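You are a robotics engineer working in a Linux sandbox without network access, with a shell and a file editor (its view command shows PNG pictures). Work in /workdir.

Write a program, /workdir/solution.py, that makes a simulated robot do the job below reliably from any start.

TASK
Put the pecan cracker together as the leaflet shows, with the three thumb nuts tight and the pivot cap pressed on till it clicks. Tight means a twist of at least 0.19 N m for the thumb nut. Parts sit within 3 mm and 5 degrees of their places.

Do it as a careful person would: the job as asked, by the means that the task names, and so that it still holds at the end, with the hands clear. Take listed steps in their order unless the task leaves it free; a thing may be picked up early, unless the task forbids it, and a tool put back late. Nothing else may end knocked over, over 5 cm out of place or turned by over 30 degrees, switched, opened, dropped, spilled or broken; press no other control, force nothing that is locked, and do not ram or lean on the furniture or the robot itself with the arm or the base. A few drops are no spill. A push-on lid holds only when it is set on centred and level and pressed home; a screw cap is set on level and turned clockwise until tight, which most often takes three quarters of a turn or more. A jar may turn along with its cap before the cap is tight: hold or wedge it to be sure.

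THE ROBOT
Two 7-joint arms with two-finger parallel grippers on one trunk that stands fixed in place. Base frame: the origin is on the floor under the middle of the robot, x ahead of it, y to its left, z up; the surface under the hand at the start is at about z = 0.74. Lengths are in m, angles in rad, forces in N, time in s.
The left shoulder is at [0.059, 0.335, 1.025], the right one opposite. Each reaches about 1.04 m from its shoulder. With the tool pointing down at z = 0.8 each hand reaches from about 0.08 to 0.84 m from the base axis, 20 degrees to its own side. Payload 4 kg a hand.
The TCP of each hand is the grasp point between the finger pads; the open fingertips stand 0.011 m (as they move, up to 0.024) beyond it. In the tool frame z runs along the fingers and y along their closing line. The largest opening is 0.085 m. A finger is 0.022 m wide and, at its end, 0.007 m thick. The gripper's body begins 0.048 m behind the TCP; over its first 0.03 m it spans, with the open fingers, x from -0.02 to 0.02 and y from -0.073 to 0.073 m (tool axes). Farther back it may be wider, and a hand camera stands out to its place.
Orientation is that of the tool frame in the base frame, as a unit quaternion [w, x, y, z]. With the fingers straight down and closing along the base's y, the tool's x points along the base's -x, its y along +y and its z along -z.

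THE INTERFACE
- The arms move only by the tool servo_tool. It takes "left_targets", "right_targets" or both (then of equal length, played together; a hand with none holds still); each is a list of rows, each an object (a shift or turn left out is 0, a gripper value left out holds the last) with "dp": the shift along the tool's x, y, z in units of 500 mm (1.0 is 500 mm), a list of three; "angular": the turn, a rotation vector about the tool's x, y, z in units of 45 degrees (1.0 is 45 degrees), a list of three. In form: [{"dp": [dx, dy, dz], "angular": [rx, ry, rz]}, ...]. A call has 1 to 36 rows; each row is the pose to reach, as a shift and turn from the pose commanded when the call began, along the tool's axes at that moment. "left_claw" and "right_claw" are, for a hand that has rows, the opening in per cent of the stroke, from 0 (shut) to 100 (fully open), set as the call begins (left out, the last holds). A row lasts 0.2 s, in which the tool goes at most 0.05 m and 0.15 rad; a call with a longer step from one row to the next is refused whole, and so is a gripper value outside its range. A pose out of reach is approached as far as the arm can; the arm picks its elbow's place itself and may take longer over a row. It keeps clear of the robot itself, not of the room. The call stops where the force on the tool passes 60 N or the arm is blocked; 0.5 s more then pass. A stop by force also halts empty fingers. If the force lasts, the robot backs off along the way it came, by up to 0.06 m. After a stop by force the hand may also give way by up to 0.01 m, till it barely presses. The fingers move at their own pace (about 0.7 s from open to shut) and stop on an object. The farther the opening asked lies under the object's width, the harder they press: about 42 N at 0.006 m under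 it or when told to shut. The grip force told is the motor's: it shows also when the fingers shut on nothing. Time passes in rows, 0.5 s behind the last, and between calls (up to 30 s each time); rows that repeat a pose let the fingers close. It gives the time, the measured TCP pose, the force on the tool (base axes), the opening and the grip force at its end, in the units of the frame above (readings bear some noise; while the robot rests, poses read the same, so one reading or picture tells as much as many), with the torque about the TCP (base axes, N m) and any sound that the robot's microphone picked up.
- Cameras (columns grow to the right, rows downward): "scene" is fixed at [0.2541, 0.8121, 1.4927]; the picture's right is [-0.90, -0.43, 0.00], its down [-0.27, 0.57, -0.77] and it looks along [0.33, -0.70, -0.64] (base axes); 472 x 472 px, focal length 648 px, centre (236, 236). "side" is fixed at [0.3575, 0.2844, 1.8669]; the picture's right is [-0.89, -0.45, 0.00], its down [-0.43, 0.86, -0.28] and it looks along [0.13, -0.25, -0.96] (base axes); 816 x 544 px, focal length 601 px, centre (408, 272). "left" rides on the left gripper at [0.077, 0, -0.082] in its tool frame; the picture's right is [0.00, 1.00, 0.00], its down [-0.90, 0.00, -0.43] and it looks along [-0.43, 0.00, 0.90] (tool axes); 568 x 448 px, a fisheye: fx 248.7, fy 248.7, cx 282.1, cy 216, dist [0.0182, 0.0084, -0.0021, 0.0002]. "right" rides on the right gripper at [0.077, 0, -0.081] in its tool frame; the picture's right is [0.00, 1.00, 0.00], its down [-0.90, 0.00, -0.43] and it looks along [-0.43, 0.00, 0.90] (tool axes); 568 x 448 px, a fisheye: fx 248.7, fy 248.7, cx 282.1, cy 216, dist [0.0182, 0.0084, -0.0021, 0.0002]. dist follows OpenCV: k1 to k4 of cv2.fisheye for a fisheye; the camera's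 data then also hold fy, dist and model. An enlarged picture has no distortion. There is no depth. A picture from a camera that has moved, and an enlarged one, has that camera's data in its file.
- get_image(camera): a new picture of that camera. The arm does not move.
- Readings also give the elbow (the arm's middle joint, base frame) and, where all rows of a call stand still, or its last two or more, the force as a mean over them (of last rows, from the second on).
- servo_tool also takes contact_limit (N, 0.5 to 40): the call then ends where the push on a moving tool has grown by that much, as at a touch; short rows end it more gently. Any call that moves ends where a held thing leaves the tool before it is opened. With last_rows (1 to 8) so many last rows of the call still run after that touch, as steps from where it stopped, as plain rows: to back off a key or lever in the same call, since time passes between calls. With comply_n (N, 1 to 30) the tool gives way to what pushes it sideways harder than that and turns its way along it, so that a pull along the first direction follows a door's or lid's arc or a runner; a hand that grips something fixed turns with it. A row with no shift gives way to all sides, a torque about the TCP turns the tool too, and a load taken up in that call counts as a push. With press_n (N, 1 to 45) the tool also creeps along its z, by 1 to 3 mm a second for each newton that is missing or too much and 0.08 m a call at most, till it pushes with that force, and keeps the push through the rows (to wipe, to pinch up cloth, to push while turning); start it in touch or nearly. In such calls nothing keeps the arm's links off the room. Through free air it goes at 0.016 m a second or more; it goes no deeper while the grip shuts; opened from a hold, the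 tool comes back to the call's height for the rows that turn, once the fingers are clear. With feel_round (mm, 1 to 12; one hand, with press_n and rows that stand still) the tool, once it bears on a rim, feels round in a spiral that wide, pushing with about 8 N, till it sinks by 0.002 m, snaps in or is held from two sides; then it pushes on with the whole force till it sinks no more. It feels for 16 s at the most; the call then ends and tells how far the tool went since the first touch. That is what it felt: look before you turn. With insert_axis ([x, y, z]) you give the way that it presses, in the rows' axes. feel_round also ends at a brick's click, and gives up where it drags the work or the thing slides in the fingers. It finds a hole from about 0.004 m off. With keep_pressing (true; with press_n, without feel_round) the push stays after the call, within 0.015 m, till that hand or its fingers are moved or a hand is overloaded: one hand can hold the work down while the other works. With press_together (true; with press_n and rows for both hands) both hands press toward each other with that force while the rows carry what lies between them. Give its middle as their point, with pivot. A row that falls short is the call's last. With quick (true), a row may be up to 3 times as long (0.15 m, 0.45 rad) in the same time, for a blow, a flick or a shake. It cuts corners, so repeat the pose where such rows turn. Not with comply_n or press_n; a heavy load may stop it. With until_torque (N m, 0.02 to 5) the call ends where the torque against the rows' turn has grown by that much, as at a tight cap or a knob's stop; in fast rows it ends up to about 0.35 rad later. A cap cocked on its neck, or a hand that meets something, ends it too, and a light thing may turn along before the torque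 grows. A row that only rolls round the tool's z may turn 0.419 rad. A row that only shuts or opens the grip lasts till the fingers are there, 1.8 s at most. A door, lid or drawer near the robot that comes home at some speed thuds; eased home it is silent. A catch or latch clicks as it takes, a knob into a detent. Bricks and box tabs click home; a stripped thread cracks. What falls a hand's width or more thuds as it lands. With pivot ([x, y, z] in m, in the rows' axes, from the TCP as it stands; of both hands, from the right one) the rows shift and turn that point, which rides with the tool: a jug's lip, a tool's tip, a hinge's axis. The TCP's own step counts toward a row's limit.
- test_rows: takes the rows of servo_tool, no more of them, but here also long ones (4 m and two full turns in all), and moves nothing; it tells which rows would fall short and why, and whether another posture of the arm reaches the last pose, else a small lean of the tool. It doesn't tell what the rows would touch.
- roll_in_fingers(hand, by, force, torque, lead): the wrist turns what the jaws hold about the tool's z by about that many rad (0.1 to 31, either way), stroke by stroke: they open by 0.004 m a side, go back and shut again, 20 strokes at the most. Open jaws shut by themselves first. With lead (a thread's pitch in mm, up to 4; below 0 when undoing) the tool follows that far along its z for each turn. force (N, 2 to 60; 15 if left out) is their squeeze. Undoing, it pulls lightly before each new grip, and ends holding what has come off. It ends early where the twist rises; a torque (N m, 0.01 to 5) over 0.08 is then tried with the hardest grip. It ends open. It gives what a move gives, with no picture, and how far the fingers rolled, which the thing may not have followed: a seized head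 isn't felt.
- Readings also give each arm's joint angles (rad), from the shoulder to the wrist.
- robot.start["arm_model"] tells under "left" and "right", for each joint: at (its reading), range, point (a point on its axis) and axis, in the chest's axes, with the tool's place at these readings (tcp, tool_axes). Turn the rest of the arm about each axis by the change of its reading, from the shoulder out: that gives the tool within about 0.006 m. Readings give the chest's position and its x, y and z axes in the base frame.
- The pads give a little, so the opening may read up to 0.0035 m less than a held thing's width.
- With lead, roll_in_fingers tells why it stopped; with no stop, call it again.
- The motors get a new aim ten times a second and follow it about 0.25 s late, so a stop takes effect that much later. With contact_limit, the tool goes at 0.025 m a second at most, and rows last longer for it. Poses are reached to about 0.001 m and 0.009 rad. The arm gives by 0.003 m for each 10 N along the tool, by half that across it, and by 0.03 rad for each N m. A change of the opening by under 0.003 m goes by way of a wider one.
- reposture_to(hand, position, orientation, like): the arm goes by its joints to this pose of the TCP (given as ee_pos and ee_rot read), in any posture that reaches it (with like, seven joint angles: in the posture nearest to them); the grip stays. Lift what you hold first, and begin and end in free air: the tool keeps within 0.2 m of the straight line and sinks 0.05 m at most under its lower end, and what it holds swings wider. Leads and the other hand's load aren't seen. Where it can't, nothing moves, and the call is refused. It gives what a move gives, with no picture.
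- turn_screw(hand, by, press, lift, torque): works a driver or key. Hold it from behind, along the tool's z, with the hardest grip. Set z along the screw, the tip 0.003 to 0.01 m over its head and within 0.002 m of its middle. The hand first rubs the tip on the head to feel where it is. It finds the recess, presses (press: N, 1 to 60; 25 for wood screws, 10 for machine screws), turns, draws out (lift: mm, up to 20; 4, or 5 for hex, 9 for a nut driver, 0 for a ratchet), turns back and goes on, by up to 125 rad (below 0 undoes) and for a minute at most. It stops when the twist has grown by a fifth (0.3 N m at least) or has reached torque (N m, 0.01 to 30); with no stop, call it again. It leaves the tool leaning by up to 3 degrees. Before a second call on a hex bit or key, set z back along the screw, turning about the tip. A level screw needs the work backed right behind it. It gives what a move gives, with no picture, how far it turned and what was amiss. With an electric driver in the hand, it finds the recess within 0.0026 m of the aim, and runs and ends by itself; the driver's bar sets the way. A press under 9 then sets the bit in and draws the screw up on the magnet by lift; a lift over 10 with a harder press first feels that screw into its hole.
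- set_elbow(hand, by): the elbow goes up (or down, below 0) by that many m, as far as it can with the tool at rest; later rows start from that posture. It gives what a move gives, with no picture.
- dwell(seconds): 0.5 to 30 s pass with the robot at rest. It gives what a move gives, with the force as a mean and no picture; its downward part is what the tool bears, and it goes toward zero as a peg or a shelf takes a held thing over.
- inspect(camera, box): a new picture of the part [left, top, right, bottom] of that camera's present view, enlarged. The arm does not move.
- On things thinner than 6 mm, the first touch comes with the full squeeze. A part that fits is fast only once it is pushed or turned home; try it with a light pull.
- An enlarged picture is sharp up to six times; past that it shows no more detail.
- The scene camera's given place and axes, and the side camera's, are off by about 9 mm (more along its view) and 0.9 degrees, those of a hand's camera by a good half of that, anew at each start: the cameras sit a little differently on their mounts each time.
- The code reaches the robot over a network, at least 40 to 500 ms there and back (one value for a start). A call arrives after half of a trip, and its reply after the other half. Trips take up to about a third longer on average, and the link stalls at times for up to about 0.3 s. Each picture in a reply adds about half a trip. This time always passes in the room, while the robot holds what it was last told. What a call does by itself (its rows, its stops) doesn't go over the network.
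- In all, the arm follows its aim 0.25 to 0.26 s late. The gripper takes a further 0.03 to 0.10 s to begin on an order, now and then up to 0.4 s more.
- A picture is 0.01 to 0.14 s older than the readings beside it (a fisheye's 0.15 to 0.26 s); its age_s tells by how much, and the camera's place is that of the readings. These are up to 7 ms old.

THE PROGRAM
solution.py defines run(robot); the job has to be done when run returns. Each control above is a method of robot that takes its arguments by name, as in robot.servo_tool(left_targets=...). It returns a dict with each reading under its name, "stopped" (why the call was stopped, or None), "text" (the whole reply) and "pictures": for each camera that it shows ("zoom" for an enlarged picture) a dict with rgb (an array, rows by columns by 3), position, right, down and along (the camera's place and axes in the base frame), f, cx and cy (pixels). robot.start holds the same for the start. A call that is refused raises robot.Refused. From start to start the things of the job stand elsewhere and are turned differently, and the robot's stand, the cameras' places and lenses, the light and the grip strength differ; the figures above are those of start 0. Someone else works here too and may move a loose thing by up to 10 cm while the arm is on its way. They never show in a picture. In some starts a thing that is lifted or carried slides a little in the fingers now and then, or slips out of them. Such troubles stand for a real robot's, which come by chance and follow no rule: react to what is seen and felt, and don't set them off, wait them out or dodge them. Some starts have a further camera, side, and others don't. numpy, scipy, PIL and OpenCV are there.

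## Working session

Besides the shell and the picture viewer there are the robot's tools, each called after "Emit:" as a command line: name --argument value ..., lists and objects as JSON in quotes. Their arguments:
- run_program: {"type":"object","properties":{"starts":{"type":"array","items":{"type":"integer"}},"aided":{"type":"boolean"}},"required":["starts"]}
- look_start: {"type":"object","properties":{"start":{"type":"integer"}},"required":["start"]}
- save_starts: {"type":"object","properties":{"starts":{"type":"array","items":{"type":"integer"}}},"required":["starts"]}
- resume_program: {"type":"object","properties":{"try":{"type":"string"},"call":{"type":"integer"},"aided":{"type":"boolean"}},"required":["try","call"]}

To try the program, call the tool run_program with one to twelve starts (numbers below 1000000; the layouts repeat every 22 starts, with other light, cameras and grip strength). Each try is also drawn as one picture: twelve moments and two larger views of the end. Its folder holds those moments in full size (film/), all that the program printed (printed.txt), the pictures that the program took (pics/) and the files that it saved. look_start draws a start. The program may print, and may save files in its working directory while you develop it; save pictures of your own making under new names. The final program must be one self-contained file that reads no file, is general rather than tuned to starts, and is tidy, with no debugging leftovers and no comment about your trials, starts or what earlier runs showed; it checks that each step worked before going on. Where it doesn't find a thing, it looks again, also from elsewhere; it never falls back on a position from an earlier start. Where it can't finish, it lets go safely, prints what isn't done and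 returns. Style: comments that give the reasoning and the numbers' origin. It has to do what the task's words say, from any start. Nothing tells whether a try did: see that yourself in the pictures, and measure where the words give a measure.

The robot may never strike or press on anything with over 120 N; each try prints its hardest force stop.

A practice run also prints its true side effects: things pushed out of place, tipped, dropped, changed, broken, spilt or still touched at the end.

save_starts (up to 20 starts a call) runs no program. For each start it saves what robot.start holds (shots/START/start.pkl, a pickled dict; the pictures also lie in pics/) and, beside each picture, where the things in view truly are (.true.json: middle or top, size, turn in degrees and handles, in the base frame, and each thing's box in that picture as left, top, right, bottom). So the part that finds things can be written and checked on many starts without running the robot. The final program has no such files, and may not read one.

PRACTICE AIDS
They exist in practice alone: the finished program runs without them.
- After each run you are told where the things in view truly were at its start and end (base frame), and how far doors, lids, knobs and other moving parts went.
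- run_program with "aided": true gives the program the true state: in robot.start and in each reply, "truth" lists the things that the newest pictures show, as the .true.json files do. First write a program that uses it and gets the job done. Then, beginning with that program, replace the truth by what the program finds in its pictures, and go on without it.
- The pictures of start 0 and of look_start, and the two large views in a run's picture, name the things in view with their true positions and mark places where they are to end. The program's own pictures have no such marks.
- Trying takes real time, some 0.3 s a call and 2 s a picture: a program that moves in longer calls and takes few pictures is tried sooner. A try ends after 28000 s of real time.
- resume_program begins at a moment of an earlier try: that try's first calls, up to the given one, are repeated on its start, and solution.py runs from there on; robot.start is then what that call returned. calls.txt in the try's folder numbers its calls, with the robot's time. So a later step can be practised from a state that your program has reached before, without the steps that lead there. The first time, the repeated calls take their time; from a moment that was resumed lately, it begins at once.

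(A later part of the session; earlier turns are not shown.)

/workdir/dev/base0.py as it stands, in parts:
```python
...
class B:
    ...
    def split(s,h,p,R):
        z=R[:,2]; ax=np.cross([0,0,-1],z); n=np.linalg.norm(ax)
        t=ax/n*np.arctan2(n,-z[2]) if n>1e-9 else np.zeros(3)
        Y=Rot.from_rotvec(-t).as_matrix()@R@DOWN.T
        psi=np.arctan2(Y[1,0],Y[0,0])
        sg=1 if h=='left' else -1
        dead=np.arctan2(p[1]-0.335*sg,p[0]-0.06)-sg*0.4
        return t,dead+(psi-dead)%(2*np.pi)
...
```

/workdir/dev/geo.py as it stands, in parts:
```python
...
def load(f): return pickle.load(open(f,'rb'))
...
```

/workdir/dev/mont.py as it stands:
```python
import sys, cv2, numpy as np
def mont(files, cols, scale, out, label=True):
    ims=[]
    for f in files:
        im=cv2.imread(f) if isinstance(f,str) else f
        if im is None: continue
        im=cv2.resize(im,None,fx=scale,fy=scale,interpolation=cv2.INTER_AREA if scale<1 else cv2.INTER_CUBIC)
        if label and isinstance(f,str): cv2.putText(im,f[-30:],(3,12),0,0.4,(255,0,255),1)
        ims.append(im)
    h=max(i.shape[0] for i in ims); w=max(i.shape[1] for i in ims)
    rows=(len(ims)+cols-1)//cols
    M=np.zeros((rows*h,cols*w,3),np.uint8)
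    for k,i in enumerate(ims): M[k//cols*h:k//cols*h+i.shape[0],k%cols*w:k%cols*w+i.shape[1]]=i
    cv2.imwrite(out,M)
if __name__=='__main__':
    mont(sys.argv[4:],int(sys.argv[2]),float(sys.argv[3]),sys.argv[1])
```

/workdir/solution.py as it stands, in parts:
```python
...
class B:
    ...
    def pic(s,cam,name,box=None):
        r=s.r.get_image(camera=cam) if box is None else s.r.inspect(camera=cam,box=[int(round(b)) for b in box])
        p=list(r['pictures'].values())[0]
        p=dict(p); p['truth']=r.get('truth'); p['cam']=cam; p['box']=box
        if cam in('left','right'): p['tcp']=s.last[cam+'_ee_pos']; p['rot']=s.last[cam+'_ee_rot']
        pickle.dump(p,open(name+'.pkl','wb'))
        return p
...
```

```bash
cd /workdir; head -70 runs/012_start21/printed.txt | cut -c1-400
```

```text
t 320.2 left [0.4165, -0.0718, 0.8108] [0.001, 0.966, 0.26, 0.002] F [-0.4, 0.5, -0.7] T [0.01, 0.0, -0.02] op 0.0383 0.1 stop None q [0.991, 0.787, 0.253, 1.501, -0.23, 0.88, -1.189]
t 336.8 left [0.4167, -0.071, 0.8109] [0.0, 0.968, -0.25, -0.001] F [0.2, -0.4, 0.4] T [0.01, -0.03, 0.01] op 0.0383 0.1 stop the twist at the wrist rose to the torque asked for q [0.822, 0.784, -0.031, 1.487, 0.028, 0.871, -0.358]
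      | fingers rolled: 1.676
      | strokes: 3
      | stopped: the twist at the wrist rose to the torque asked for
   z above seat 0.7
dict_keys(['stopped', 'text', 't', 'left_ee_pos', 'left_ee_rot', 'left_force', 'left_mean force', 'left_ft_torque', 'left_opening', 'left_grip_force', 'left_joint angles', 'left_elbow', 'right_ee_pos', 'right_ee_rot', 'right_force', 'right_mean force', 'right_ft_torque', 'right_opening', 'right_grip_force', 'right_joint angles', 'right_elbow', 'chest position', 'chest axes', 'fingers rolled', 'str
t: 336.8
left_ee_pos: [0.4167, -0.071, 0.8109]
left_ee_rot: [0.0, 0.968, -0.25, -0.001]
left_force: [0.2, -0.4, 0.4]
left_mean force: [0.02, -0.05, 0.02]
left_ft_torque: [0.01, -0.03, 0.01]
left_opening: 0.0383
left_grip_force: 0.1
left_joint angles: [0.822, 0.784, -0.031, 1.487, 0.028, 0.871, -0.358]
left_elbow: [0.2624, 0.1146, 1.3235]
right_ee_pos: [0.4493, -0.4508, 1.0494]
right_ee_rot: [0.0, 0.0, 1.0, 0.0]
right_force: [-0.5, -0.3, 0.2]
right_mean force: [-0.03, 0.15, 0.07]
right_ft_torque: [0.04, 0.01, 0.0]
right_opening: 0.0853
right_grip_force: 0.0
right_joint angles: [-1.119, 0.562, -1.346, 1.536, 0.55, 1.48, 2.899]
right_elbow: [0.1442, -0.5322, 1.3837]
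chest position: [0.0, 0.0001, 1.0247]
chest axes: [[1.0, 0.0, 0.0], [0.0, 1.0, 0.0], [0.0, 0.0, 1.0]]
fingers rolled: 1.676
strokes: 3
stopped: the twist at the wrist rose to the torque asked for
t 349.0 left [0.4168, -0.0711, 0.8109] [0.0, 0.959, -0.285, -0.001] F [-0.3, 0.1, -0.2] T [-0.02, -0.04, 0.0] op 0.0383 0.0 stop the twist at the wrist rose to the torque asked for q [0.812, 0.785, -0.052, 1.487, 0.047, 0.873, -0.3]
      | fingers rolled: 0.017
      | strokes: 2
      | stopped: the twist at the wrist rose to the torque asked for
   z above seat 0.7
dict_keys(['stopped', 'text', 't', 'left_ee_pos', 'left_ee_rot', 'left_force', 'left_mean force', 'left_ft_torque', 'left_opening', 'left_grip_force', 'left_joint angles', 'left_elbow', 'right_ee_pos', 'right_ee_rot', 'right_force', 'right_mean force', 'right_ft_torque', 'right_opening', 'right_grip_force', 'right_joint angles', 'right_elbow', 'chest position', 'chest axes', 'fingers rolled', 'str
t: 349.0
left_ee_pos: [0.4168, -0.0711, 0.8109]
left_ee_rot: [0.0, 0.959, -0.285, -0.001]
left_force: [-0.3, 0.1, -0.2]
left_mean force: [-0.17, -0.18, 0.29]
left_ft_torque: [-0.02, -0.04, 0.0]
left_opening: 0.0383
left_grip_force: 0.0
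left_joint angles: [0.812, 0.785, -0.052, 1.487, 0.047, 0.873, -0.3]
left_elbow: [0.2691, 0.1159, 1.3222]
right_ee_pos: [0.4493, -0.4508, 1.0494]
right_ee_rot: [0.0, 0.0, 1.0, 0.0]
right_force: [-0.2, -0.7, 0.1]
right_mean force: [0.03, -0.05, 0.07]
right_ft_torque: [0.02, -0.02, 0.02]
right_opening: 0.0853
right_grip_force: 0.0
right_joint angles: [-1.119, 0.562, -1.346, 1.536, 0.55, 1.48, 2.899]
right_elbow: [0.1442, -0.5322, 1.3837]
chest position: [0.0, 0.0001, 1.0247]
chest axes: [[1.0, 0.0, 0.0], [0.0, 1.0, 0.0], [0.0, 0.0, 1.0]]
fingers rolled: 0.017
strokes: 2
stopped: the twist at the wrist rose to the torque asked for
t 351.1 left [0.4168, -0.0711, 0.811] [0.0, 0.959, -0.285, -0.001] F [0.1, 0.5, -0.2] T [-0.17, 0.11, 0.03] op 0.0253 37.6 stop None q [0.812, 0.785, -0.052, 1.487, 0.047, 0.873, -0.3]
t 353.1 left [0.4168, -0.0711, 0.811] [0.0, 0.959, -0.285, -0.001] F [-0.3, -0.6, -0.3] T [0.0, -0.1, 0.0] op 0.0253 38.0 stop None q [0.81, 0.785, -0.052, 1.487, 0.047, 0.873, -0.3]
t 355.5 left [0.4168, -0.0711, 0.811] [0.0, 0.957, -0.291, -0.001] F [-1.2, -0.6, 0.2] T [0.11, -0.12, -0.01] op 0.0253 37.6 stop None q [0.81, 0.785, -0.054, 1.487, 0.051, 0.873, -0.29]
t 357.9 left [0.4168, -0.0712, 0.811] [-0.001, 0.954, -0.3, 0.0] F [0.7, 0.5, 0.4] T [0.04, 0.03, 0.06] op 0.0253 37.4 stop None q [0.808, 0.785, -0.059, 1.487, 0.056, 0.873, -0.276]
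t 360.2 left [0.4168, -0.0712, 0.811] [-0.001, 0.951, -0.308, 0.0] F [-0.9, -0.9, -0.7] T [0.04, -0.15, 0.16] op 0.0253 38.0 stop None q [0.806, 0.785, -0.063, 1.487, 0.061, 0.873, -0.264]
t 362.6 left [0.4168, -0.0712, 0.8109] [-0.001, 0.947, -0.32, 0.0] F [1.1, -1.0, -0.2] T [-0.1, 0.09, 0.31] op 0.0256 37.6 stop None q [0.803, 0.785, -0.07, 1.487, 0.066, 0.873, -0.244]
t 365.0 left [0.4168, -0.0712, 0.8109] [-0.001, 0.945, -0.327, 0.0] F [0.3, 0.5, -0.1] T [0.04, -0.1, 0.26] op 0.0256 37.6 stop None q [0.799, 0.785, -0.073, 1.485, 0.072, 0.873, -0.23]
t 367.4 left [0.4168, -0.0712, 0.8109] [-0.002, 0.941, -0.339, 0.001] F [-0.2, 0.9, 0.4] T [0.1, -0.18, 0.16] op 0.0256 38.2 stop None q [0.798, 0.787, -0.079, 1.485, 0.077, 0.873, -0.213]
t 369.8 left [0.4168, -0.0713, 0.8109] [-0.002, 0.935, -0.356, 0.001] F [0.1, -0.9, 0.0] T [-0.13, 0.03, 0.35] op 0.0256 37.9 stop None q [0.792, 0.787, -0.089, 1.485, 0.087, 0.873, -0.183]
```

Emit:
save_starts --starts '[22,44,38,60,41,32]'

```text
shots/22: start.pkl, pics/000_scene.true.json, pics/000_right.true.json, pics/000_left.true.json, pics/000_side.true.json
shots/44: start.pkl, pics/000_scene.true.json, pics/000_right.true.json, pics/000_left.true.json, pics/000_side.true.json
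shots/38: start.pkl, pics/000_scene.true.json, pics/000_right.true.json, pics/000_left.true.json, pics/000_side.true.json
shots/60: start.pkl, pics/000_scene.true.json, pics/000_right.true.json, pics/000_left.true.json, pics/000_side.true.json
shots/41: start.pkl, pics/000_scene.true.json, pics/000_right.true.json, pics/000_left.true.json, pics/000_side.true.json
shots/32: start.pkl, pics/000_scene.true.json, pics/000_right.true.json, pics/000_left.true.json, pics/000_side.true.json
```

```bash
cd /workdir; cat shots/0/pics/000_side.true.json | head -60; cat > dev/lay.py <<'EOF'
import json,glob,numpy as np,sys
def truth(s):
    T={}
    for f in sorted(glob.glob(f'/workdir/shots/{s}/pics/*.true.json')):
        d=json.load(open(f))
        d=d if isinstance(d,list) else d.get('things',d)
        for t in d:
            m=t.get('middle') or t.get('top')
            T[(t['name'],round(m[0],2),round(m[1],2))]=t
    return list(T.values())
if __name__=='__main__':
    for s in sys.argv[1:]:
        print(s)
        for t in sorted(truth(s),key=lambda t:t['name']): print('  ',{k:v for k,v in t.items() if k!='box'})
EOF
python3 dev/lay.py 0 22 44 16 38 60
```

```text
{"time_s": 0.0, "things": [{"name": "cracker bed", "centre": [0.65, 0.063, 0.769], "size": [0.29, 0.112, 0.058], "yaw": -35.0, "tilt": 0, "foot_top_z": [0.74, 0.798], "box": [271, 197, 386, 333]}, {"name": "anvil block", "centre": [0.714, 0.293, 0.753], "size": [0.042, 0.03, 0.026], "yaw": -170.0, "tilt": 0, "foot_top_z": [0.74, 0.766], "box": [221, 349, 249, 371]}, {"name": "ram", "centre": [0.78, 0.267, 0.76], "size": [0.08, 0.02, 0.04], "yaw": -97.0, "tilt": 0, "foot_top_z": [0.74, 0.78], "box": [196, 312, 232, 354]}, {"name": "keeper plate", "centre": [0.628, 0.243, 0.745], "size": [0.028, 0.076, 0.01], "yaw":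 -116.0, "tilt": 0, "foot_top_z": [0.74, 0.75], "box": [281, 359, 300, 379]}, {"name": "cracker lever", "centre": [0.806, -0.291, 0.76], "size": [0.169, 0.052, 0.04], "yaw": -176.0, "tilt": 0, "foot_top_z": [0.74, 0.78], "box": [303, 66, 379, 115]}, {"name": "connecting bar", "centre": [0.503, -0.113, 0.745], "size": [0.08, 0.019, 0.01], "yaw": -34.0, "tilt": 0, "foot_top_z": [0.74, 0.75], "box": [423, 208, 450, 245]}, {"name": "shell guard", "centre": [0.674, 0.396, 0.76], "size": [0.055, 0.046, 0.04], "yaw": -59.0, "tilt": 0, "foot_top_z": [0.74, 0.78], "box": [208, 406, 240, 440]}, {"name": "thumb nut", "centre": [0.672, -0.108, 0.747], "size": [0.026, 0.026, 0.015], "yaw": 39.0, "tilt": 0, "foot_top_z": [0.74, 0.755], "box": [352, 184, 366, 198]}, {"name": "thumb nut", "centre": [0.401, -0.224, 0.747], "size": [0.026, 0.026, 0.015], "yaw": 168.0, "tilt": 0, "foot_top_z": [0.74, 0.755], "box": [500, 193, 514, 206]}, {"name": "thumb nut", "centre": [0.463, -0.214, 0.747], "size": [0.026, 0.026, 0.015], "yaw": 15.0, "tilt": 0, "foot_top_z": [0.74, 0.755], "box": [470, 184, 483, 197]}, {"name": "pivot cap", "centre": [0.597, -0.136, 0.748], "size": [0.02, 0.02, 0.016], "yaw": 15.0, "tilt": 0, "foot_top_z": [0.74, 0.756], "box": [394, 190, 404, 201]}, {"name": "parts tray", "centre": [0.55, -0.29, 0.745], "size": [0.19, 0.1, 0.01], "yaw": -90.0, "tilt": 0, "foot_top_z": [0.74, 0.75], "box": [413, 98, 493, 191]}]}0Traceback (most recent call last):
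  File "/workdir/dev/lay.py", line 14, in <module>
    for t in sorted(truth(s),key=lambda t:t['name']): print('  ',{k:v for k,v in t.items() if k!='box'})
                    ~~~~~^^^
  File "/workdir/dev/lay.py", line 9, in truth
    T[(t['name'],round(m[0],2),round(m[1],2))]=t
                       ~^^^
TypeError: 'NoneType' object is not subscriptable
```

```bash
cd /workdir; cat > dev/lay.py <<'EOF'
import json,glob,numpy as np,sys
def truth(s):
    T={}
    for f in sorted(glob.glob(f'/workdir/shots/{s}/pics/*.true.json')):
        for t in json.load(open(f))['things']:
            m=t['centre']
            T[(t['name'],round(m[0],2),round(m[1],2))]=t
    return list(T.values())
if __name__=='__main__':
    for s in sys.argv[1:]:
        print(s,'; '.join('%s %.3f %.3f %d'%(t['name'].split()[-1],t['centre'][0],t['centre'][1],t['yaw']) for t in sorted(truth(s),key=lambda t:t['name'])))
EOF
python3 dev/lay.py 0 22 44 16 38 60
cat > dev/reach.py <<'EOF'
import sys; sys.path.insert(0,'/workdir/dev')
from lay import *
S={'L':np.array([0.059,0.335]),'R':np.array([0.059,-0.335])}
for s in range(22):
    T=truth(s); b=[t for t in T if 'bed' in t['name']][0]
    a=np.radians(b['yaw']); R=np.array([[np.cos(a),-np.sin(a)],[np.sin(a),np.cos(a)]])
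    o='%2d bed %.2f %5.2f %4d |'%(s,*b['centre'][:2],b['yaw'])
    for n,p in dict(A=(-113,12),k1=(-10,40),k2=(-10,-16),piv=(84,-18),bar=(54,12)).items():
        X=np.array(b['centre'][:2])+R@p/1000
        o+=' %s %.2f/%.2f'%(n,*[np.linalg.norm(X-S[h]) for h in 'LR'])
    o+=' | far:'
    for t in T:
        if 'bed' in t['name'] or 'tray' in t['name'] or 'leaf' in t['name']: continue
        X=np.array(t['centre'][:2]); d={h:np.linalg.norm(X-S[h]) for h in 'LR'}; h=min(d,key=d.get)
        if d[h]>0.715:
            rad=np.degrees(np.arctan2(*(X-S[h])[::-1])); ya=t['yaw']+(90 if 'keeper' in t['name'] else 0)
            o+=' %s %s%.2f a%d'%(t['name'].split()[-1],h,d[h],abs((ya-rad+90)%180-90))
    print(o)
EOF
python3 dev/reach.py
```

```text
0 block 0.714 0.293 -170; bar 0.503 -0.113 -34; bed 0.650 0.063 -35; lever 0.806 -0.291 -176; plate 0.628 0.243 -116; tray 0.550 -0.290 -90; cap 0.597 -0.136 15; ram 0.780 0.267 -97; guard 0.674 0.396 -59; nut 0.672 -0.108 39; nut 0.401 -0.224 168; nut 0.463 -0.214 15
22 block 0.714 0.292 -170; bar 0.503 -0.113 -34; bed 0.650 0.063 -35; lever 0.806 -0.291 -176; plate 0.628 0.243 -116; tray 0.550 -0.290 -90; cap 0.597 -0.137 15; ram 0.780 0.267 -97; guard 0.674 0.396 -59; nut 0.672 -0.109 39; nut 0.401 -0.224 168; nut 0.462 -0.214 15
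44 block 0.714 0.292 -170; bar 0.503 -0.113 -34; bed 0.650 0.063 -35; lever 0.806 -0.291 -176; plate 0.628 0.243 -116; tray 0.550 -0.290 -90; cap 0.597 -0.137 15; ram 0.780 0.267 -97; guard 0.674 0.396 -59; nut 0.672 -0.109 39; nut 0.401 -0.224 168; nut 0.462 -0.214 15
16 block 0.600 0.052 82; bar 0.520 -0.217 -9; bed 0.726 -0.105 -96; lever 0.525 -0.110 175; plate 0.946 0.147 69; tray 0.571 -0.385 -79; cap 0.555 -0.326 43; ram 0.680 0.314 -176; guard 0.727 0.111 -53; nut 0.758 -0.327 -31; nut 0.691 -0.309 28; nut 0.821 -0.331 178
38 block 0.600 0.052 82; bar 0.520 -0.217 -9; bed 0.726 -0.105 -96; lever 0.525 -0.110 175; plate 0.946 0.147 69; tray 0.571 -0.385 -79; cap 0.555 -0.326 43; ram 0.680 0.314 -176; guard 0.727 0.111 -53; nut 0.758 -0.327 -31; nut 0.691 -0.309 28; nut 0.821 -0.331 178
60 block 0.600 0.052 82; bar 0.520 -0.217 -9; bed 0.726 -0.105 -96; lever 0.525 -0.110 175; plate 0.946 0.147 69; tray 0.571 -0.385 -79; cap 0.555 -0.326 43; ram 0.680 0.314 -176; guard 0.727 0.111 -53; nut 0.758 -0.327 -31; nut 0.691 -0.309 28; nut 0.821 -0.331 178
 0 bed 0.65  0.06  -35 | A 0.54/0.69 k1 0.65/0.75 k2 0.64/0.69 piv 0.73/0.73 bar 0.71/0.74 | far: ram L0.72 a88 lever R0.75 a0
 1 bed 0.70  0.02  -85 | A 0.67/0.79 k1 0.74/0.77 k2 0.69/0.72 piv 0.75/0.68 bar 0.75/0.72 | far: ram L0.84 a54 guard L0.73 a83
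 2 bed 0.64 -0.07  176 | A 0.81/0.73 k1 0.74/0.63 k2 0.71/0.65 piv 0.63/0.57 bar 0.67/0.58 | far: block L0.76 a26
 3 bed 0.65  0.07  -87 | A 0.61/0.79 k1 0.68/0.75 k2 0.63/0.71 piv 0.67/0.66 bar 0.68/0.70 | far: lever R0.78 a66 nut R0.81 a18
 4 bed 0.66  0.02  -90 | A 0.65/0.77 k1 0.71/0.74 k2 0.66/0.69 piv 0.71/0.64 bar 0.72/0.68 | far: plate L0.84 a14 nut R0.77 a64
 5 bed 0.66  0.03  -89 | A 0.64/0.77 k1 0.70/0.74 k2 0.65/0.69 piv 0.70/0.64 bar 0.71/0.68 | far: lever R0.72 a6 guard L0.83 a76
 6 bed 0.63 -0.00   10 | A 0.57/0.56 k1 0.63/0.66 k2 0.67/0.64 piv 0.74/0.73 bar 0.70/0.71 | far:
 7 bed 0.67  0.08    9 | A 0.56/0.64 k1 0.63/0.75 k2 0.66/0.72 piv 0.74/0.81 bar 0.70/0.79 | far: plate L0.78 a41 lever R0.75 a76
 8 bed 0.49 -0.07   16 | A 0.54/0.40 k1 0.56/0.51 k2 0.61/0.49 piv 0.66/0.59 bar 0.62/0.56 | far: plate L0.73 a1 lever R0.74 a81 guard R0.74 a87
 9 bed 0.53  0.18    0 | A 0.39/0.64 k1 0.48/0.73 k2 0.49/0.68 piv 0.58/0.75 bar 0.54/0.75 | far: ram L0.73 a84 plate L0.78 a81 lever R0.75 a88
10 bed 0.66  0.13  -88 | A 0.61/0.84 k1 0.67/0.79 k2 0.61/0.75 piv 0.65/0.69 bar 0.66/0.74 | far: plate L0.86 a53 guard L0.75 a35
11 bed 0.66  0.02  -90 | A 0.65/0.77 k1 0.71/0.74 k2 0.66/0.69 piv 0.71/0.64 bar 0.72/0.68 | far: plate L0.75 a17 lever R0.73 a84 bar R0.73 a35
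12 bed 0.54  0.16  180 | A 0.62/0.76 k1 0.54/0.67 k2 0.52/0.71 piv 0.43/0.65 bar 0.47/0.64 | far: plate L0.73 a29 nut R0.78 a40 cap R0.72 a26
13 bed 0.50  0.18   -9 | A 0.36/0.64 k1 0.45/0.71 k2 0.46/0.66 piv 0.56/0.71 bar 0.52/0.72 | far: plate L0.82 a10 lever R0.86 a89
14 bed 0.56  0.07 -177 | A 0.67/0.74 k1 0.60/0.64 k2 0.57/0.67 piv 0.49/0.60 bar 0.53/0.60 | far: ram L0.74 a48 plate L0.82 a78
15 bed 0.52  0.20  164 | A 0.59/0.75 k1 0.49/0.68 k2 0.49/0.73 piv 0.39/0.70 bar 0.42/0.68 | far: guard L0.72 a8 nut R0.76 a75
16 bed 0.73 -0.10  -96 | A 0.77/0.77 k1 0.83/0.75 k2 0.78/0.70 piv 0.83/0.66 bar 0.84/0.70 | far: plate L0.91 a9 nut R0.76 a2
17 bed 0.41  0.12   66 | A 0.42/0.46 k1 0.37/0.56 k2 0.42/0.57 piv 0.42/0.66 bar 0.39/0.62 | far: lever R0.75 a66
18 bed 0.51 -0.01   -8 | A 0.46/0.49 k1 0.54/0.58 k2 0.57/0.54 piv 0.65/0.61 bar 0.61/0.60 | far: plate R0.79 a57 nut R0.76 a31
19 bed 0.65 -0.10 -178 | A 0.83/0.74 k1 0.76/0.63 k2 0.73/0.65 piv 0.66/0.57 bar 0.70/0.58 | far: ram L0.75 a49 lever R0.73 a8
20 bed 0.64  0.10  166 | A 0.74/0.80 k1 0.65/0.70 k2 0.64/0.75 piv 0.54/0.69 bar 0.58/0.68 | far: ram L0.80 a37
21 bed 0.45  0.04   79 | A 0.54/0.44 k1 0.46/0.51 k2 0.51/0.54 piv 0.48/0.62 bar 0.46/0.58 | far: plate L0.73 a71 nut R0.72 a48
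```

```bash
cd /workdir; python3 - <<'EOF'
import pickle,numpy as np
for s in (0,16,21,38):
    st=pickle.load(open(f'shots/{s}/start.pkl','rb'))
    if s==0:
        print([k for k in st]); 
        for h in('left','right'): print(h,st['arm_model'][h])
        print({k:(v if k!='rgb' else v.shape) for k,v in st['pictures']['left'].items()})
        print(st['text'][-700:])
    print(s,st['chest position'],st['chest axes'],st['arm_model']['left']['joints'][1] if 'joints' in st['arm_model']['left'] else '', {k:st['pictures']['left'][k] for k in('f','cx','cy','dist')},st['pictures']['left']['rgb'].shape)
EOF
cat runs/009_start21/printed.txt | cut -c1-200 | head -40
```

```text
['stopped', 'text', 't', 'left_ee_pos', 'left_ee_rot', 'left_force', 'left_ft_torque', 'left_opening', 'left_grip_force', 'left_joint angles', 'left_elbow', 'right_ee_pos', 'right_ee_rot', 'right_force', 'right_ft_torque', 'right_opening', 'right_grip_force', 'right_joint angles', 'right_elbow', 'chest position', 'chest axes', 'pictures', 'arm_model']
left {'at': [-0.16685, 0.47264, -0.65432, 1.51093, 0.29548, 1.25821, 2.61555], 'range': [[-3.05433, 3.05433], [-2.19911, 2.19911], [-3.05433, 3.05433], [0.03491, 2.53073], [-3.05433, 3.05433], [-2.04204, 2.04204], [-3.05433, 3.05433]], 'point': [[0.06, 0.33, -0.1284], [0.0591, 0.3353, 0.0], [0.1525, 0.3575, 0.1873], [0.2444, 0.3679, 0.3764], [0.4134, 0.2628, 0.3141], [0.5005, 0.2121, 0.2815], [0.5004, 0.2119, 0.1141]], 'axis': [[0.0, 0.0, -1.0], [-0.1661, 0.9861, 0.0], [0.449, 0.0756, 0.8903], [0.4025, 0.8724, -0.2771], [0.8231, -0.4774, -0.3074], [0.5017, 0.865, -0.0001], [0.0, -0.0001, -1.0]], 'slides': [False, False, False, False, False, False, False], 'tcp': [0.5004, 0.2119, -0.028], 'tool_axes': [[-1.0, -0.0005, 0.0], [-0.0005, 1.0, -0.0001], [0.0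, -0.0001, -1.0]]}
right {'at': [-0.45204, 0.56898, -1.15995, 1.4289, 0.51976, 1.47533, 2.4459], 'range': [[-3.05433, 3.05433], [-2.19911, 2.19911], [-3.05433, 3.05433], [0.03491, 2.53073], [-3.05433, 3.05433], [-2.04204, 2.04204], [-3.05433, 3.05433]], 'point': [[0.06, -0.33, -0.1284], [0.0577, -0.3348, 0.0], [0.1568, -0.3901, 0.1772], [0.2555, -0.4352, 0.3576], [0.4115, -0.2978, 0.3412], [0.4924, -0.2301, 0.3312], [0.4925, -0.2299, 0.1638]], 'axis': [[0.0, 0.0, 1.0], [0.4368, 0.8996, 0.0], [-0.4847, 0.2353, -0.8424], [-0.5204, 0.6966, 0.494], [-0.7645, -0.6377, 0.0939], [-0.6406, 0.7679, -0.0005], [-0.0015, -0.0006, 1.0]], 'slides': [False, False, False, False, False, False, False], 'tcp': [0.4927, -0.2298, 0.0217], 'tool_axes': [[-1.0, 0.0005, -0.0015], [0.0005, 1.0, 0.0006], [0.0015, 0.0006, -1.0]]}
{'position': array([0.4244, 0.212 , 1.0782]), 'right': array([-0.    ,  1.    ,  0.0012]), 'down': array([ 9.031e-01, -5.000e-04,  4.294e-01]), 'along': array([ 0.4294,  0.0011, -0.9031]), 'f': 248.7, 'cx': 282.1, 'cy': 216.0, 'fy': 248.7, 'dist': array([ 0.0182,  0.0084, -0.0021,  0.0002]), 'model': 'fisheye', 'age_s': 0.212, 'rgb': (448, 568, 3)}
t: 0.0
left_ee_pos: [0.5002, 0.212, 0.9967]
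left_ee_rot: [0.0, 0.0, 1.0, 0.0]
left_force: [0.4, -0.1, 0.2]
left_ft_torque: [0.04, 0.0, 0.0]
left_opening: 0.0852
left_grip_force: 0.1
left_joint angles: [-0.168, 0.473, -0.654, 1.511, 0.295, 1.258, 2.616]
left_elbow: [0.2452, 0.3677, 1.4001]
right_ee_pos: [0.4927, -0.2297, 1.0466]
right_ee_rot: [0.001, 0.0, 1.0, 0.0]
right_force: [1.5, -0.4, -0.2]
right_ft_torque: [-0.02, 0.0, 0.0]
right_opening: 0.0852
right_grip_force: 0.0
right_joint angles: [-0.452, 0.569, -1.161, 1.429, 0.52, 1.475, 2.445]
right_elbow: [0.2545, -0.4357, 1.3802]
chest position: [0.0001, -0.0001, 1.0249]
chest axes: [[1.0, 0.0004, 0.0], [-0.0004, 1.0, 0.0], [0.0, 0.0, 1.0]]
0 [0.0001, -0.0001, 1.0249] [[1.0, 0.0004, 0.0], [-0.0004, 1.0, 0.0], [0.0, 0.0, 1.0]]  {'f': 248.7, 'cx': 282.1, 'cy': 216.0, 'dist': array([ 0.0182,  0.0084, -0.0021,  0.0002])} (448, 568, 3)
16 [0.0, -0.0001, 1.0248] [[1.0, 0.0004, 0.0], [-0.0004, 1.0, 0.0], [0.0, 0.0, 1.0]]  {'f': 248.7, 'cx': 282.1, 'cy': 216.0, 'dist': array([ 0.0182,  0.0084, -0.0021,  0.0002])} (448, 568, 3)
21 [0.0, 0.0001, 1.0247] [[1.0, 0.0004, 0.0], [-0.0004, 1.0, 0.0], [0.0, 0.0, 1.0]]  {'f': 248.7, 'cx': 282.1, 'cy': 216.0, 'dist': array([ 0.0182,  0.0084, -0.0021,  0.0002])} (448, 568, 3)
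38 [-0.0001, -0.0001, 1.0249] [[1.0, 0.0004, 0.0], [-0.0004, 1.0, 0.0], [0.0, 0.0, 1.0]]  {'f': 248.7, 'cx': 282.1, 'cy': 216.0, 'dist': array([ 0.0182,  0.0084, -0.0021,  0.0002])} (448, 568, 3)
t 4.1 left [0.5009, 0.1998, 0.9005] [-0.001, 0.708, -0.706, -0.002] F [-0.4, 0.5, -0.6] T [0.02, -0.01, 0.0] op 0.0851 0.0 stop None q [0.082, 0.532, -0.305, 1.674, 0.19, 0.965, 1.114]
d [0. 0. 0.] err [ 0.   0.  -0.1] [0. 0. 0.] [0.082, 0.532, -0.305, 1.674, 0.19, 0.965, 1.114]
d [0. 0. 0.] err [ 0.   0.  -0.1] [0. 0. 0.] [0.082, 0.532, -0.305, 1.674, 0.19, 0.965, 1.114]
d [0.3 0.  0. ] err [-0.3  0.  -0.1] [0. 0. 0.] [0.082, 0.532, -0.305, 1.674, 0.19, 0.965, 1.114]
d [0.3 0.  0. ] err [-0.6  0.  -0.1] [0. 0. 0.] [0.082, 0.532, -0.305, 1.674, 0.19, 0.965, 1.114]
d [0.3 0.  0. ] err [-0.9  0.  -0.1] [0. 0. 0.] [0.082, 0.532, -0.305, 1.674, 0.19, 0.965, 1.114]
d [0.3 0.  0. ] err [-1.2  0.  -0.1] [0. 0. 0.] [0.082, 0.532, -0.305, 1.674, 0.19, 0.965, 1.114]
d [0.3 0.  0. ] err [-0.5  0.5 -0.2] [0. 0. 0.] [0.08, 0.534, -0.305, 1.672, 0.19, 0.967, 1.114]
d [0.3 0.  0. ] err [-0.2 -0.4 -1.3] [0. 0. 0.] [0.084, 0.538, -0.304, 1.67, 0.19, 0.965, 1.112]
d [0.3 0.  0. ] err [-0.5 -0.4 -1.2] [0. 0. 0.] [0.084, 0.538, -0.304, 1.67, 0.19, 0.965, 1.112]
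d [0.3 0.  0. ] err [-0.3  0.8 -0.3] [0. 0. 0.] [0.08, 0.536, -0.305, 1.669, 0.19, 0.969, 1.115]
d [-0.3  0.   0. ] err [-0.   0.8 -0.4] [0. 0. 0.] [0.08, 0.536, -0.305, 1.669, 0.19, 0.969, 1.115]
d [-0.3  0.   0. ] err [-0.9  0.3 -1.3] [0. 0. 0.] [0.082, 0.536, -0.304, 1.674, 0.19, 0.965, 1.114]
d [-0.3  0.   0. ] err [-0.6  0.3 -1.2] [0. 0. 0.] [0.082, 0.536, -0.304, 1.674, 0.19, 0.965, 1.114]
d [-0.3  0.   0. ] err [-0.3  0.3 -1.3] [0. 0. 0.] [0.082, 0.536, -0.304, 1.674, 0.19, 0.965, 1.114]
d [-0.3  0.   0. ] err [ 0.   0.3 -1.3] [0. 0. 0.] [0.082, 0.536, -0.304, 1.674, 0.19, 0.965, 1.114]
d [-0.3  0.   0. ] err [-0.6 -0.2 -0.2] [0. 0. 0.] [0.082, 0.532, -0.305, 1.674, 0.19, 0.965, 1.112]
d [-0.3  0.   0. ] err [-0.3 -0.2 -0.3] [0. 0. 0.] [0.082, 0.532, -0.305, 1.674, 0.19, 0.965, 1.112]
d [-0.3  0.   0. ] err [-0.8 -0.5 -0.3] [0. 0. 0.] [0.082, 0.531, -0.305, 1.677, 0.19, 0.965, 1.112]
d [0.  0.3 0. ] err [-0.8 -0.8 -0.4] [0. 0. 0.] [0.082, 0.531, -0.305, 1.677, 0.19, 0.965, 1.112]
d [0.  0.3 0. ] err [-0.2  0.2 -0.1] [0. 0. 0.] [0.08, 0.532, -0.305, 1.676, 0.19, 0.965, 1.114]
d [0.  0.3 0. ] err [-0.3 -0.1 -0.1] [0. 0. 0.] [0.08, 0.532, -0.305, 1.676, 0.19, 0.965, 1.114]
d [0.  0.3 0. ] err [-0.3 -0.4 -0.1] [0. 0. 0.] [0.08, 0.532, -0.305, 1.676, 0.19, 0.965, 1.114]
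d [0.  0.3 0. ] err [-0.9  0.1 -0.2] [0. 0. 0.] [0.079, 0.531, -0.305, 1.679, 0.188, 0.963, 1.115]
d [0.  0.3 0. ] err [-0.7  0.1 -1.2] [0. 0. 0.] [0.079, 0.532, -0.305, 1.681, 0.19, 0.962, 1.115]
d [ 0.  0. -1.] err [-1.5 -0.5 -1. ] [0. 0. 0.] [0.08, 0.532, -0.305, 1.684, 0.19, 0.958, 1.114]
d [ 0.  0. -1.] err [-0.7 -0.3 -1.2] [0. 0. 0.] [0.079, 0.534, -0.304, 1.682, 0.19, 0.956, 1.114]
d [ 0.  0. -1.] err [-0.7 -0.  -1.3] [0. 0. 0.] [0.079, 0.536, -0.304, 1.684, 0.192, 0.953, 1.114]
d [ 0.  0. -1.] err [-0.7 -0.2 -1.2] [0. 0. 0.] [0.079, 0.538, -0.304, 1.686, 0.192, 0.951, 1.114]
d [  0.   0. -10.] err [-0.8  0.5 -0.8] [0. 0. 0.] [0.08, 0.552, -0.3, 1.7, 0.199, 0.923, 1.108]
d [  0.   0. -10.] err [-1.4  0.3 -0. ] [0. 0. 0.] [0.084, 0.564, -0.297, 1.714, 0.204, 0.899, 1.103]
d [  0.   0. -10.] err [-1.1 -0.2 -0.1] [0. 0. 0.] [0.089, 0.579, -0.291, 1.723, 0.211, 0.873, 1.096]
d [ 0.  0. 10.] err [-0.4  0.4 -0.9] [0. 0. 0.] [0.084, 0.565, -0.297, 1.71, 0.206, 0.897, 1.103]
d [ 0.  0. 10.] err [-0.4 -0.4 -0.9] [0. 0. 0.] [0.082, 0.552, -0.302, 1.698, 0.199, 0.923, 1.107]
d [ 0.  0. 10.] err [-1.   0.8 -0.5] [0. 0. 0.] [0.075, 0.536, -0.305, 1.686, 0.194, 0.951, 1.114]
d [  0.   0. -10.] err [-1.1  0.8 -0.3] [0. 0. 0.] [0.079, 0.55, -0.302, 1.7, 0.199, 0.925, 1.108]
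d [  0.   0. -10.] err [-1.3  0.3  0.1] [0. 0. 0.] [0.084, 0.564, -0.298, 1.712, 0.206, 0.899, 1.101]
d [  0.   0. -10.] err [-1.2 -0.  -0.5] [0. 0. 0.] [0.086, 0.579, -0.295, 1.724, 0.213, 0.871, 1.096]
d [ 0.  0. 10.] err [-0.4 -0.   0.2] [0. 0. 0.] [0.082, 0.565, -0.3, 1.709, 0.206, 0.899, 1.101]
d [ 0.  0. 10.] err [ 0.1 -0.1 -0.4] [0. 0. 0.] [0.079, 0.552, -0.304, 1.696, 0.201, 0.925, 1.107]
```

```bash
cd /workdir; mkdir -p src; cat > src/p1.py <<'EOF'
"""Assemble the pecan cracker: find the parts with the hand cameras, then fit them one by one."""
import itertools

import cv2
import numpy as np
from scipy.spatial.transform import Rotation

MM = 1e-3
DEG = np.pi / 180
TABLE = 0.74                       # height of the work surface, from the task's text
UP = np.array([0.0, 0.0, 1.0])


class Trouble(Exception):
    """A step didn't work; the text says which."""


# ---------------------------------------------------------------- poses (4 x 4 matrices)

def frame(place=(0, 0, 0), turn=(0, 0, 0)):
    T = np.eye(4)
    T[:3, :3], T[:3, 3] = Rotation.from_rotvec(turn).as_matrix(), place
    return T


def flat(x, y, z, yaw=0.0):
    return frame((x, y, z), (0, 0, yaw))


def shifted(T, by):
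    return frame(by) @ T


def apply(T, points):
    return np.asarray(points) @ T[:3, :3].T + T[:3, 3]


def rotvec(R):
    return Rotation.from_matrix(R[:3, :3]).as_rotvec()


def wrap(angle):
    return (angle + np.pi) % (2 * np.pi) - np.pi


def lean_and_yaw(R):
    """Split a rotation into a yaw and, after it, a lean (a level rotation vector)."""
    axis = np.cross(UP, R[:3, 2])
    size = np.linalg.norm(axis)
    lean = axis / size * np.arctan2(size, R[2, 2]) if size > 1e-9 else np.zeros(3)
    rest = frame(turn=-lean)[:3, :3] @ R[:3, :3]
    return lean, np.arctan2(rest[1, 0], rest[0, 0])


def nudged(T, step):
    """T shifted by step[:3] and turned about its own origin by step[3:], in base axes."""
    out = frame(turn=step[3:]) @ T
    out[:3, 3] = T[:3, 3] + step[:3]
    return out


def difference(T, start):
    """The step that takes start to T, as nudged() takes it."""
    return np.r_[T[:3, 3] - start[:3, 3], rotvec(T[:3, :3] @ start[:3, :3].T)]


inv, norm = np.linalg.inv, np.linalg.norm
DOWN = np.diag([-1.0, 1.0, -1.0, 1.0])     # fingers down, the camera on the side of the base's -x


# ---------------------------------------------------------------- the arms

REACH = 0.722       # shoulder to wrist: the arm model gives 0.735 m stretched out, less a margin
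WRIST = 0.309       # wrist centre to TCP, from the arm model
STROKE = 0.085


def fingertip(opening):
    """How far the fingertips stand beyond the TCP: an arc through the task's 11 mm (open) and 24 mm."""
    return np.interp(opening / MM, (0, 30, 47, 62, 77, 85), (24, 23.6, 21.5, 18.5, 14.2, 11)) * MM


class Arm:
    """One arm with its gripper and camera.

    servo_tool counts from the pose last commanded, which no reading tells: the joints move in steps
    of 0.1 degrees, so the tool stands up to a millimetre beside it. A Kalman filter over the readings
    therefore keeps track of the commanded pose, and moves are worked out from that.
    """
    NOISE = np.diag([0.5 * MM] * 3 + [0.004] * 3) ** 2

    def __init__(self, robot, name):
        self.robot, self.name, self.side = robot, name, 1 if name == "left" else -1
        points = robot.start["arm_model"][name]["point"]
        self.shoulder = np.add(robot.start["chest position"], (*points[0][:2], points[1][2]))
        self.read(robot.start)
        self.aim, self.doubt = self.pose, self.NOISE
        self.lens = robot.start["pictures"][name]
        self.mounts = [inv(self.pose) @ camera_pose(self.lens)]
        self.fix = np.eye(4)       # from the camera's stated pose to its true one

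    def read(self, reply):
        w, x, y, z = reply[self.name + "_ee_rot"]
        self.pose = frame(reply[self.name + "_ee_pos"], Rotation.from_quat((x, y, z, w)).as_rotvec())
        self.opening = reply[self.name + "_opening"]
        self.force = np.array(reply[self.name + "_force"])
        self.joints = reply[self.name + "_joint angles"]
        self.reply = reply

    @property
    def mount(self):
        """The camera's stated pose in the tool frame, averaged, since the tool's readings are noisy."""
        return nudged(self.mounts[0], np.mean([difference(m, self.mounts[0]) for m in self.mounts], axis=0))

    def stretch(self, T):
        return norm(apply(T, (0, 0, -WRIST)) - self.shoulder)

    def winding(self, T):
        """The tool's heading against the arm's direction, in 0..2 pi; the last joint reads about pi less this."""
        out = apply(T, (0, 0, -WRIST)) - self.shoulder
        return self.side * (lean_and_yaw(T @ DOWN)[1] - np.arctan2(out[1], out[0])) % (2 * np.pi)

    def path(self, goals, step):
        """Rows from the commanded pose through the goals, turning the way that the last joint allows."""
        poses, here = [], self.aim
        wound = np.pi - self.joints[6]
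        wound += wrap(self.winding(here) - wound)
        for goal in goals:
            # Near the last joint's stops the elbow swings to help: half a radian outward, hardly inward.
            ends = [w for w in self.winding(goal) + np.array([-2, 0, 2]) * np.pi if -0.5 < w < 2 * np.pi - 0.1
                    or abs(w - wound) < 0.2]
            end = min(ends, key=lambda w: abs(w - wound))
            (lean0, yaw0), (lean1, yaw1) = lean_and_yaw(here @ DOWN), lean_and_yaw(goal @ DOWN)
            turn = self.side * (end - wound)
            turn += wrap(yaw1 - yaw0 - turn)
            way = goal[:3, 3] - here[:3, 3]
            count = int(np.ceil(max(norm(way) / step, (abs(turn) + norm(lean1 - lean0)) / 0.14, 1e-6)))
            for u in np.arange(1, count + 1) / count:
                poses.append(frame(here[:3, 3] + u * way, lean0 + u * (lean1 - lean0))
                             @ flat(0, 0, 0, yaw0 + u * turn) @ DOWN)
            here, wound = goal, end
        return poses

    def play(self, poses, opening=None, **options):
        """Send absolute poses as rows. Returns why the robot stopped early, or None."""
        if opening is not None:
            options[self.name + "_claw"] = float(np.clip(100 * opening / STROKE, 0, 100))
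        for first in range(0, len(poses), 36):
            steps = [inv(self.aim) @ T for T in poses[first:first + 36]]
            rows = [{"dp": (s[:3, 3] / 0.5).tolist(), "angular": (rotvec(s) / (45 * DEG)).tolist()} for s in steps]
            self.read(self.robot.servo_tool(**{self.name + "_targets": rows}, **options))
            stopped = self.reply["stopped"] or ("out of reach" if "out of reach" in self.reply["text"] else None)
            if stopped or "press_n" in options:
                self.aim, self.doubt = self.pose, self.NOISE
            else:
                self.track(self.aim @ steps[-1])
            if stopped:
                return stopped
        return None

    def track(self, aim):
        spread = np.eye(6)      # an error of the heading becomes one of place over the way gone
        spread[:3, 3:] = np.cross(np.eye(3), aim[:3, 3] - self.aim[:3, 3]).T
        self.aim, self.doubt = aim, spread @ self.doubt @ spread.T + self.NOISE / 100
        if norm(self.force) < 4:            # in contact the arm gives, and the reading misleads
            gain = self.doubt @ inv(self.doubt + self.NOISE)
            self.aim = nudged(aim, gain @ difference(self.pose, aim))
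            self.doubt = self.doubt - gain @ self.doubt

    def move(self, *goals, step=0.04, rest=2, **options):
        """Go through the goals and rest there for some rows: a picture is a row older than its reading."""
        poses = self.path(goals, step)
        return self.play(poses + poses[-1:] * rest, **options)

    def grip(self, opening):
        self.play([self.aim] * 3, opening)

    def look(self, point, radius):
        """An enlarged picture of what lies within radius of a point."""
        x, y, z = apply(inv(self.pose @ self.mount @ self.fix), point)
        off = np.arctan2(np.hypot(x, y), z)
        centre = np.array([self.lens["cx"], self.lens["cy"]]) + self.lens["f"] * off * np.array([x, y]) / np.hypot(x, y)
        size = np.array(self.lens["rgb"].shape[1::-1])
        half = np.clip(self.lens["f"] * np.arctan2(radius, norm((x, y, z))), 48, 170)    # 48 px: sixfold
        centre = np.clip(centre, half, size - half)
        reply = self.robot.inspect(camera=self.name, box=[int(v) for v in (*centre - half, *centre + half)])
        picture = reply["pictures"]["zoom"]
        self.mounts.append(inv(self.pose) @ camera_pose(picture))
        return View(picture, self)


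def camera_pose(picture):
    T = np.eye(4)
    axes = np.array([picture["right"], picture["down"], picture["along"]]).T
    T[:3, :3], T[:3, 3] = Rotation.from_matrix(axes).as_matrix(), picture["position"]
    return T
EOF
cat > dev/run_s.py <<'EOF'
import pickle,time
class View:
    def __init__(s,pic,arm): s.pic=dict(pic); s.pic.update(arm=arm.name,tool=arm.pose,opening=arm.opening)
def run(robot):
    arms=[Arm(robot,'left'),Arm(robot,'right')]
    out=[]
    def spot(x,y,pitch): return frame((x,y,1.08),(0,-pitch*DEG,0))@DOWN
    t0=time.time()
    for a,plan in ((arms[1],[(0.70,-0.30,8),(0.50,-0.30,0)]),(arms[0],[(0.50,0.0,0),(0.68,0.03,12),(0.70,0.30,8),(0.50,0.30,0)])):
        for x,y,p in plan:
            s=a.move(spot(x,y,p))
            print(a.name,s,np.round(difference(a.pose,a.aim)*1e3,1),a.joints,round(a.stretch(a.pose),3))
            v=a.look((x+(0.12 if p else -0.03),y,TABLE),0.27); out.append(v.pic)
        a.move(spot(0.40,0.45*a.side,0))
    print('real',time.time()-t0)
    pickle.dump(out,open('survey.pkl','wb'))
EOF
cat src/p1.py dev/run_s.py > solution.py
```

```text
(no output)
```

Emit:
run_program --starts '[16,5]' --aided true

```text
start 16: the program ran to its end; ended at 18 s after 14 calls; force stops 0; side effects: none; picture: runs/014_start16/film.png
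truly, at the start (base frame, m): cracker bed middle [0.726, -0.105, 0.769], turned -96.0 degrees; anvil block middle [0.6, 0.052, 0.753], turned 82.0 degrees; ram middle [0.68, 0.314, 0.76], turned -176.0 degrees; keeper plate middle [0.946, 0.147, 0.745], turned 69.0 degrees; cracker lever middle [0.525, -0.11, 0.76], turned 175.0 degrees; connecting bar middle [0.52, -0.217, 0.745], turned -9.0 degrees; shell guard middle [0.727, 0.111, 0.76], turned -53.0 degrees; thumb nut middle [0.758, -0.327, 0.747], turned -31.0 degrees; thumb nut middle [0.691, -0.309, 0.747], turned 28.0 degrees; thumb nut middle [0.821, -0.331, 0.747], turned 178.0 degrees; pivot cap middle [0.555, -0.326, 0.752], turned 43.0 degrees; parts tray middle [0.571, -0.385, 0.745], turned -79.0 degrees
truly, at the end (base frame, m): cracker bed middle [0.726, -0.105, 0.769], turned -96.0 degrees; anvil block middle [0.6, 0.052, 0.753], turned 82.0 degrees; ram middle [0.68, 0.314, 0.76], turned -176.0 degrees; keeper plate middle [0.946, 0.147, 0.745], turned 69.0 degrees; cracker lever middle [0.525, -0.11, 0.76], turned 175.0 degrees; connecting bar middle [0.52, -0.217, 0.745], turned -9.0 degrees; shell guard middle [0.727, 0.111, 0.76], turned -53.0 degrees; thumb nut middle [0.758, -0.327, 0.747], turned -31.0 degrees; thumb nut middle [0.691, -0.309, 0.747], turned 28.0 degrees; thumb nut middle [0.821, -0.331, 0.747], turned 178.0 degrees; pivot cap middle [0.555, -0.326, 0.752], turned 43.0 degrees; parts tray middle [0.571, -0.385, 0.745], turned -79.0 degrees
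right None [ 0.3  0.1  0.6  1.6  4.  -0.9] [-0.201, 0.897, -1.049, 0.6, 0.833, 1.737, 2.815] 0.7
right None [-0.9 -0.4  0.1  0.1  2.9 -0.3] [-0.642, 0.597, -1.293, 1.349, 0.569, 1.604, 2.566] 0.572
left None [-0.6 -0.2  0.  -1.1  0.5  2.8] [0.36, 0.672, -0.682, 0.911, 0.405, 1.669, 2.258] 0.659
left None [ 0.   0.8 -0.3  2.5  1.1  1.4] [0.415, 0.955, -0.553, 0.302, 0.593, 1.752, 2.585] 0.726
left None [ 0.2 -1.7 -0.4 -1.5 -4.6 -1.9] [-0.126, 0.813, -0.621, 0.627, 0.476, 1.641, 2.92] 0.698
left None [ 0.6 -0.5  0.2  3.2 -2.   0.4] [-0.429, 0.408, -0.771, 1.353, 0.284, 1.492, 2.819] 0.573
real 30.388350248336792

start 5: the program ran to its end; ended at 17 s after 14 calls; force stops 0; side effects: none; picture: runs/014_start5/film.png
truly, at the start (base frame, m): cracker bed middle [0.656, 0.026, 0.769], turned -89.0 degrees; anvil block middle [0.538, 0.273, 0.753], turned -173.0 degrees; ram middle [0.441, 0.156, 0.76], turned 91.0 degrees; keeper plate middle [0.706, 0.239, 0.745], turned -62.0 degrees; cracker lever middle [0.783, -0.362, 0.76], turned -9.0 degrees; connecting bar middle [0.711, -0.166, 0.745], turned -21.0 degrees; shell guard middle [0.885, 0.333, 0.76], turned 103.0 degrees; thumb nut middle [0.506, -0.02, 0.747], turned -16.0 degrees; thumb nut middle [0.542, -0.375, 0.747], turned -130.0 degrees; thumb nut middle [0.402, -0.204, 0.751], turned -133.0 degrees; pivot cap middle [0.441, -0.013, 0.748], turned 142.0 degrees; parts tray middle [0.425, -0.198, 0.745], turned -85.0 degrees
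truly, at the end (base frame, m): cracker bed middle [0.656, 0.026, 0.769], turned -89.0 degrees; anvil block middle [0.538, 0.273, 0.753], turned -173.0 degrees; ram middle [0.441, 0.156, 0.76], turned 91.0 degrees; keeper plate middle [0.706, 0.239, 0.745], turned -62.0 degrees; cracker lever middle [0.783, -0.362, 0.76], turned -9.0 degrees; connecting bar middle [0.711, -0.166, 0.745], turned -21.0 degrees; shell guard middle [0.885, 0.333, 0.76], turned 103.0 degrees; thumb nut middle [0.506, -0.02, 0.747], turned -16.0 degrees; thumb nut middle [0.542, -0.375, 0.747], turned -130.0 degrees; thumb nut middle [0.402, -0.204, 0.751], turned -133.0 degrees; pivot cap middle [0.441, -0.013, 0.748], turned 142.0 degrees; parts tray middle [0.425, -0.198, 0.745], turned -85.0 degrees
right None [ 0.4  0.1 -0.   0.1 -1.2  1.3] [-0.176, 0.859, -0.864, 0.613, 0.677, 1.691, 2.859] 0.699
right None [-0.1  0.6  0.2  2.1 -3.3 -1.7] [-0.564, 0.489, -1.047, 1.354, 0.417, 1.529, 2.695] 0.571
left None [ 0.4  0.6 -0.8 -3.2 -0.5 -1.1] [0.267, 0.752, -0.981, 0.904, 0.613, 1.724, 2.15] 0.659
left None [ 0.4  0.3 -0.7 -0.2 -1.9 -3.9] [0.393, 0.981, -0.813, 0.297, 0.827, 1.773, 2.559] 0.726
left None [-1.1 -1.3 -0.  -5.  -3.5 -2.9] [-0.208, 0.869, -0.976, 0.641, 0.754, 1.696, 2.822] 0.696
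left None [-0.1 -1.3 -0.7 -2.7  0.9 -2.7] [-0.604, 0.536, -1.159, 1.354, 0.483, 1.555, 2.639] 0.571
real 28.88706398010254
```

```bash
cd /workdir; ls runs
```

```text
003_start0
004_start0
005_start0
006_start21
007_start21
008_start21
009_start21
010_start21
011_start21
012_start21
014_start16
014_start5
```

```bash
cd /workdir; cat > dev/sv.py <<'EOF'
import sys,pickle,cv2
sys.path.insert(0,'/workdir/dev')
from mont import mont
ims=[]
for f in sys.argv[4:]:
    for p in pickle.load(open(f,'rb')): ims.append(p['rgb'][:,:,::-1].copy())
mont(ims,int(sys.argv[2]),float(sys.argv[3]),sys.argv[1])
EOF
python3 dev/sv.py out/m1.png 3 0.95 runs/014_start16/survey.pkl;python3 dev/sv.py out/m2.png 3 0.95 runs/014_start5/survey.pkl
```

```text
(no output)
```

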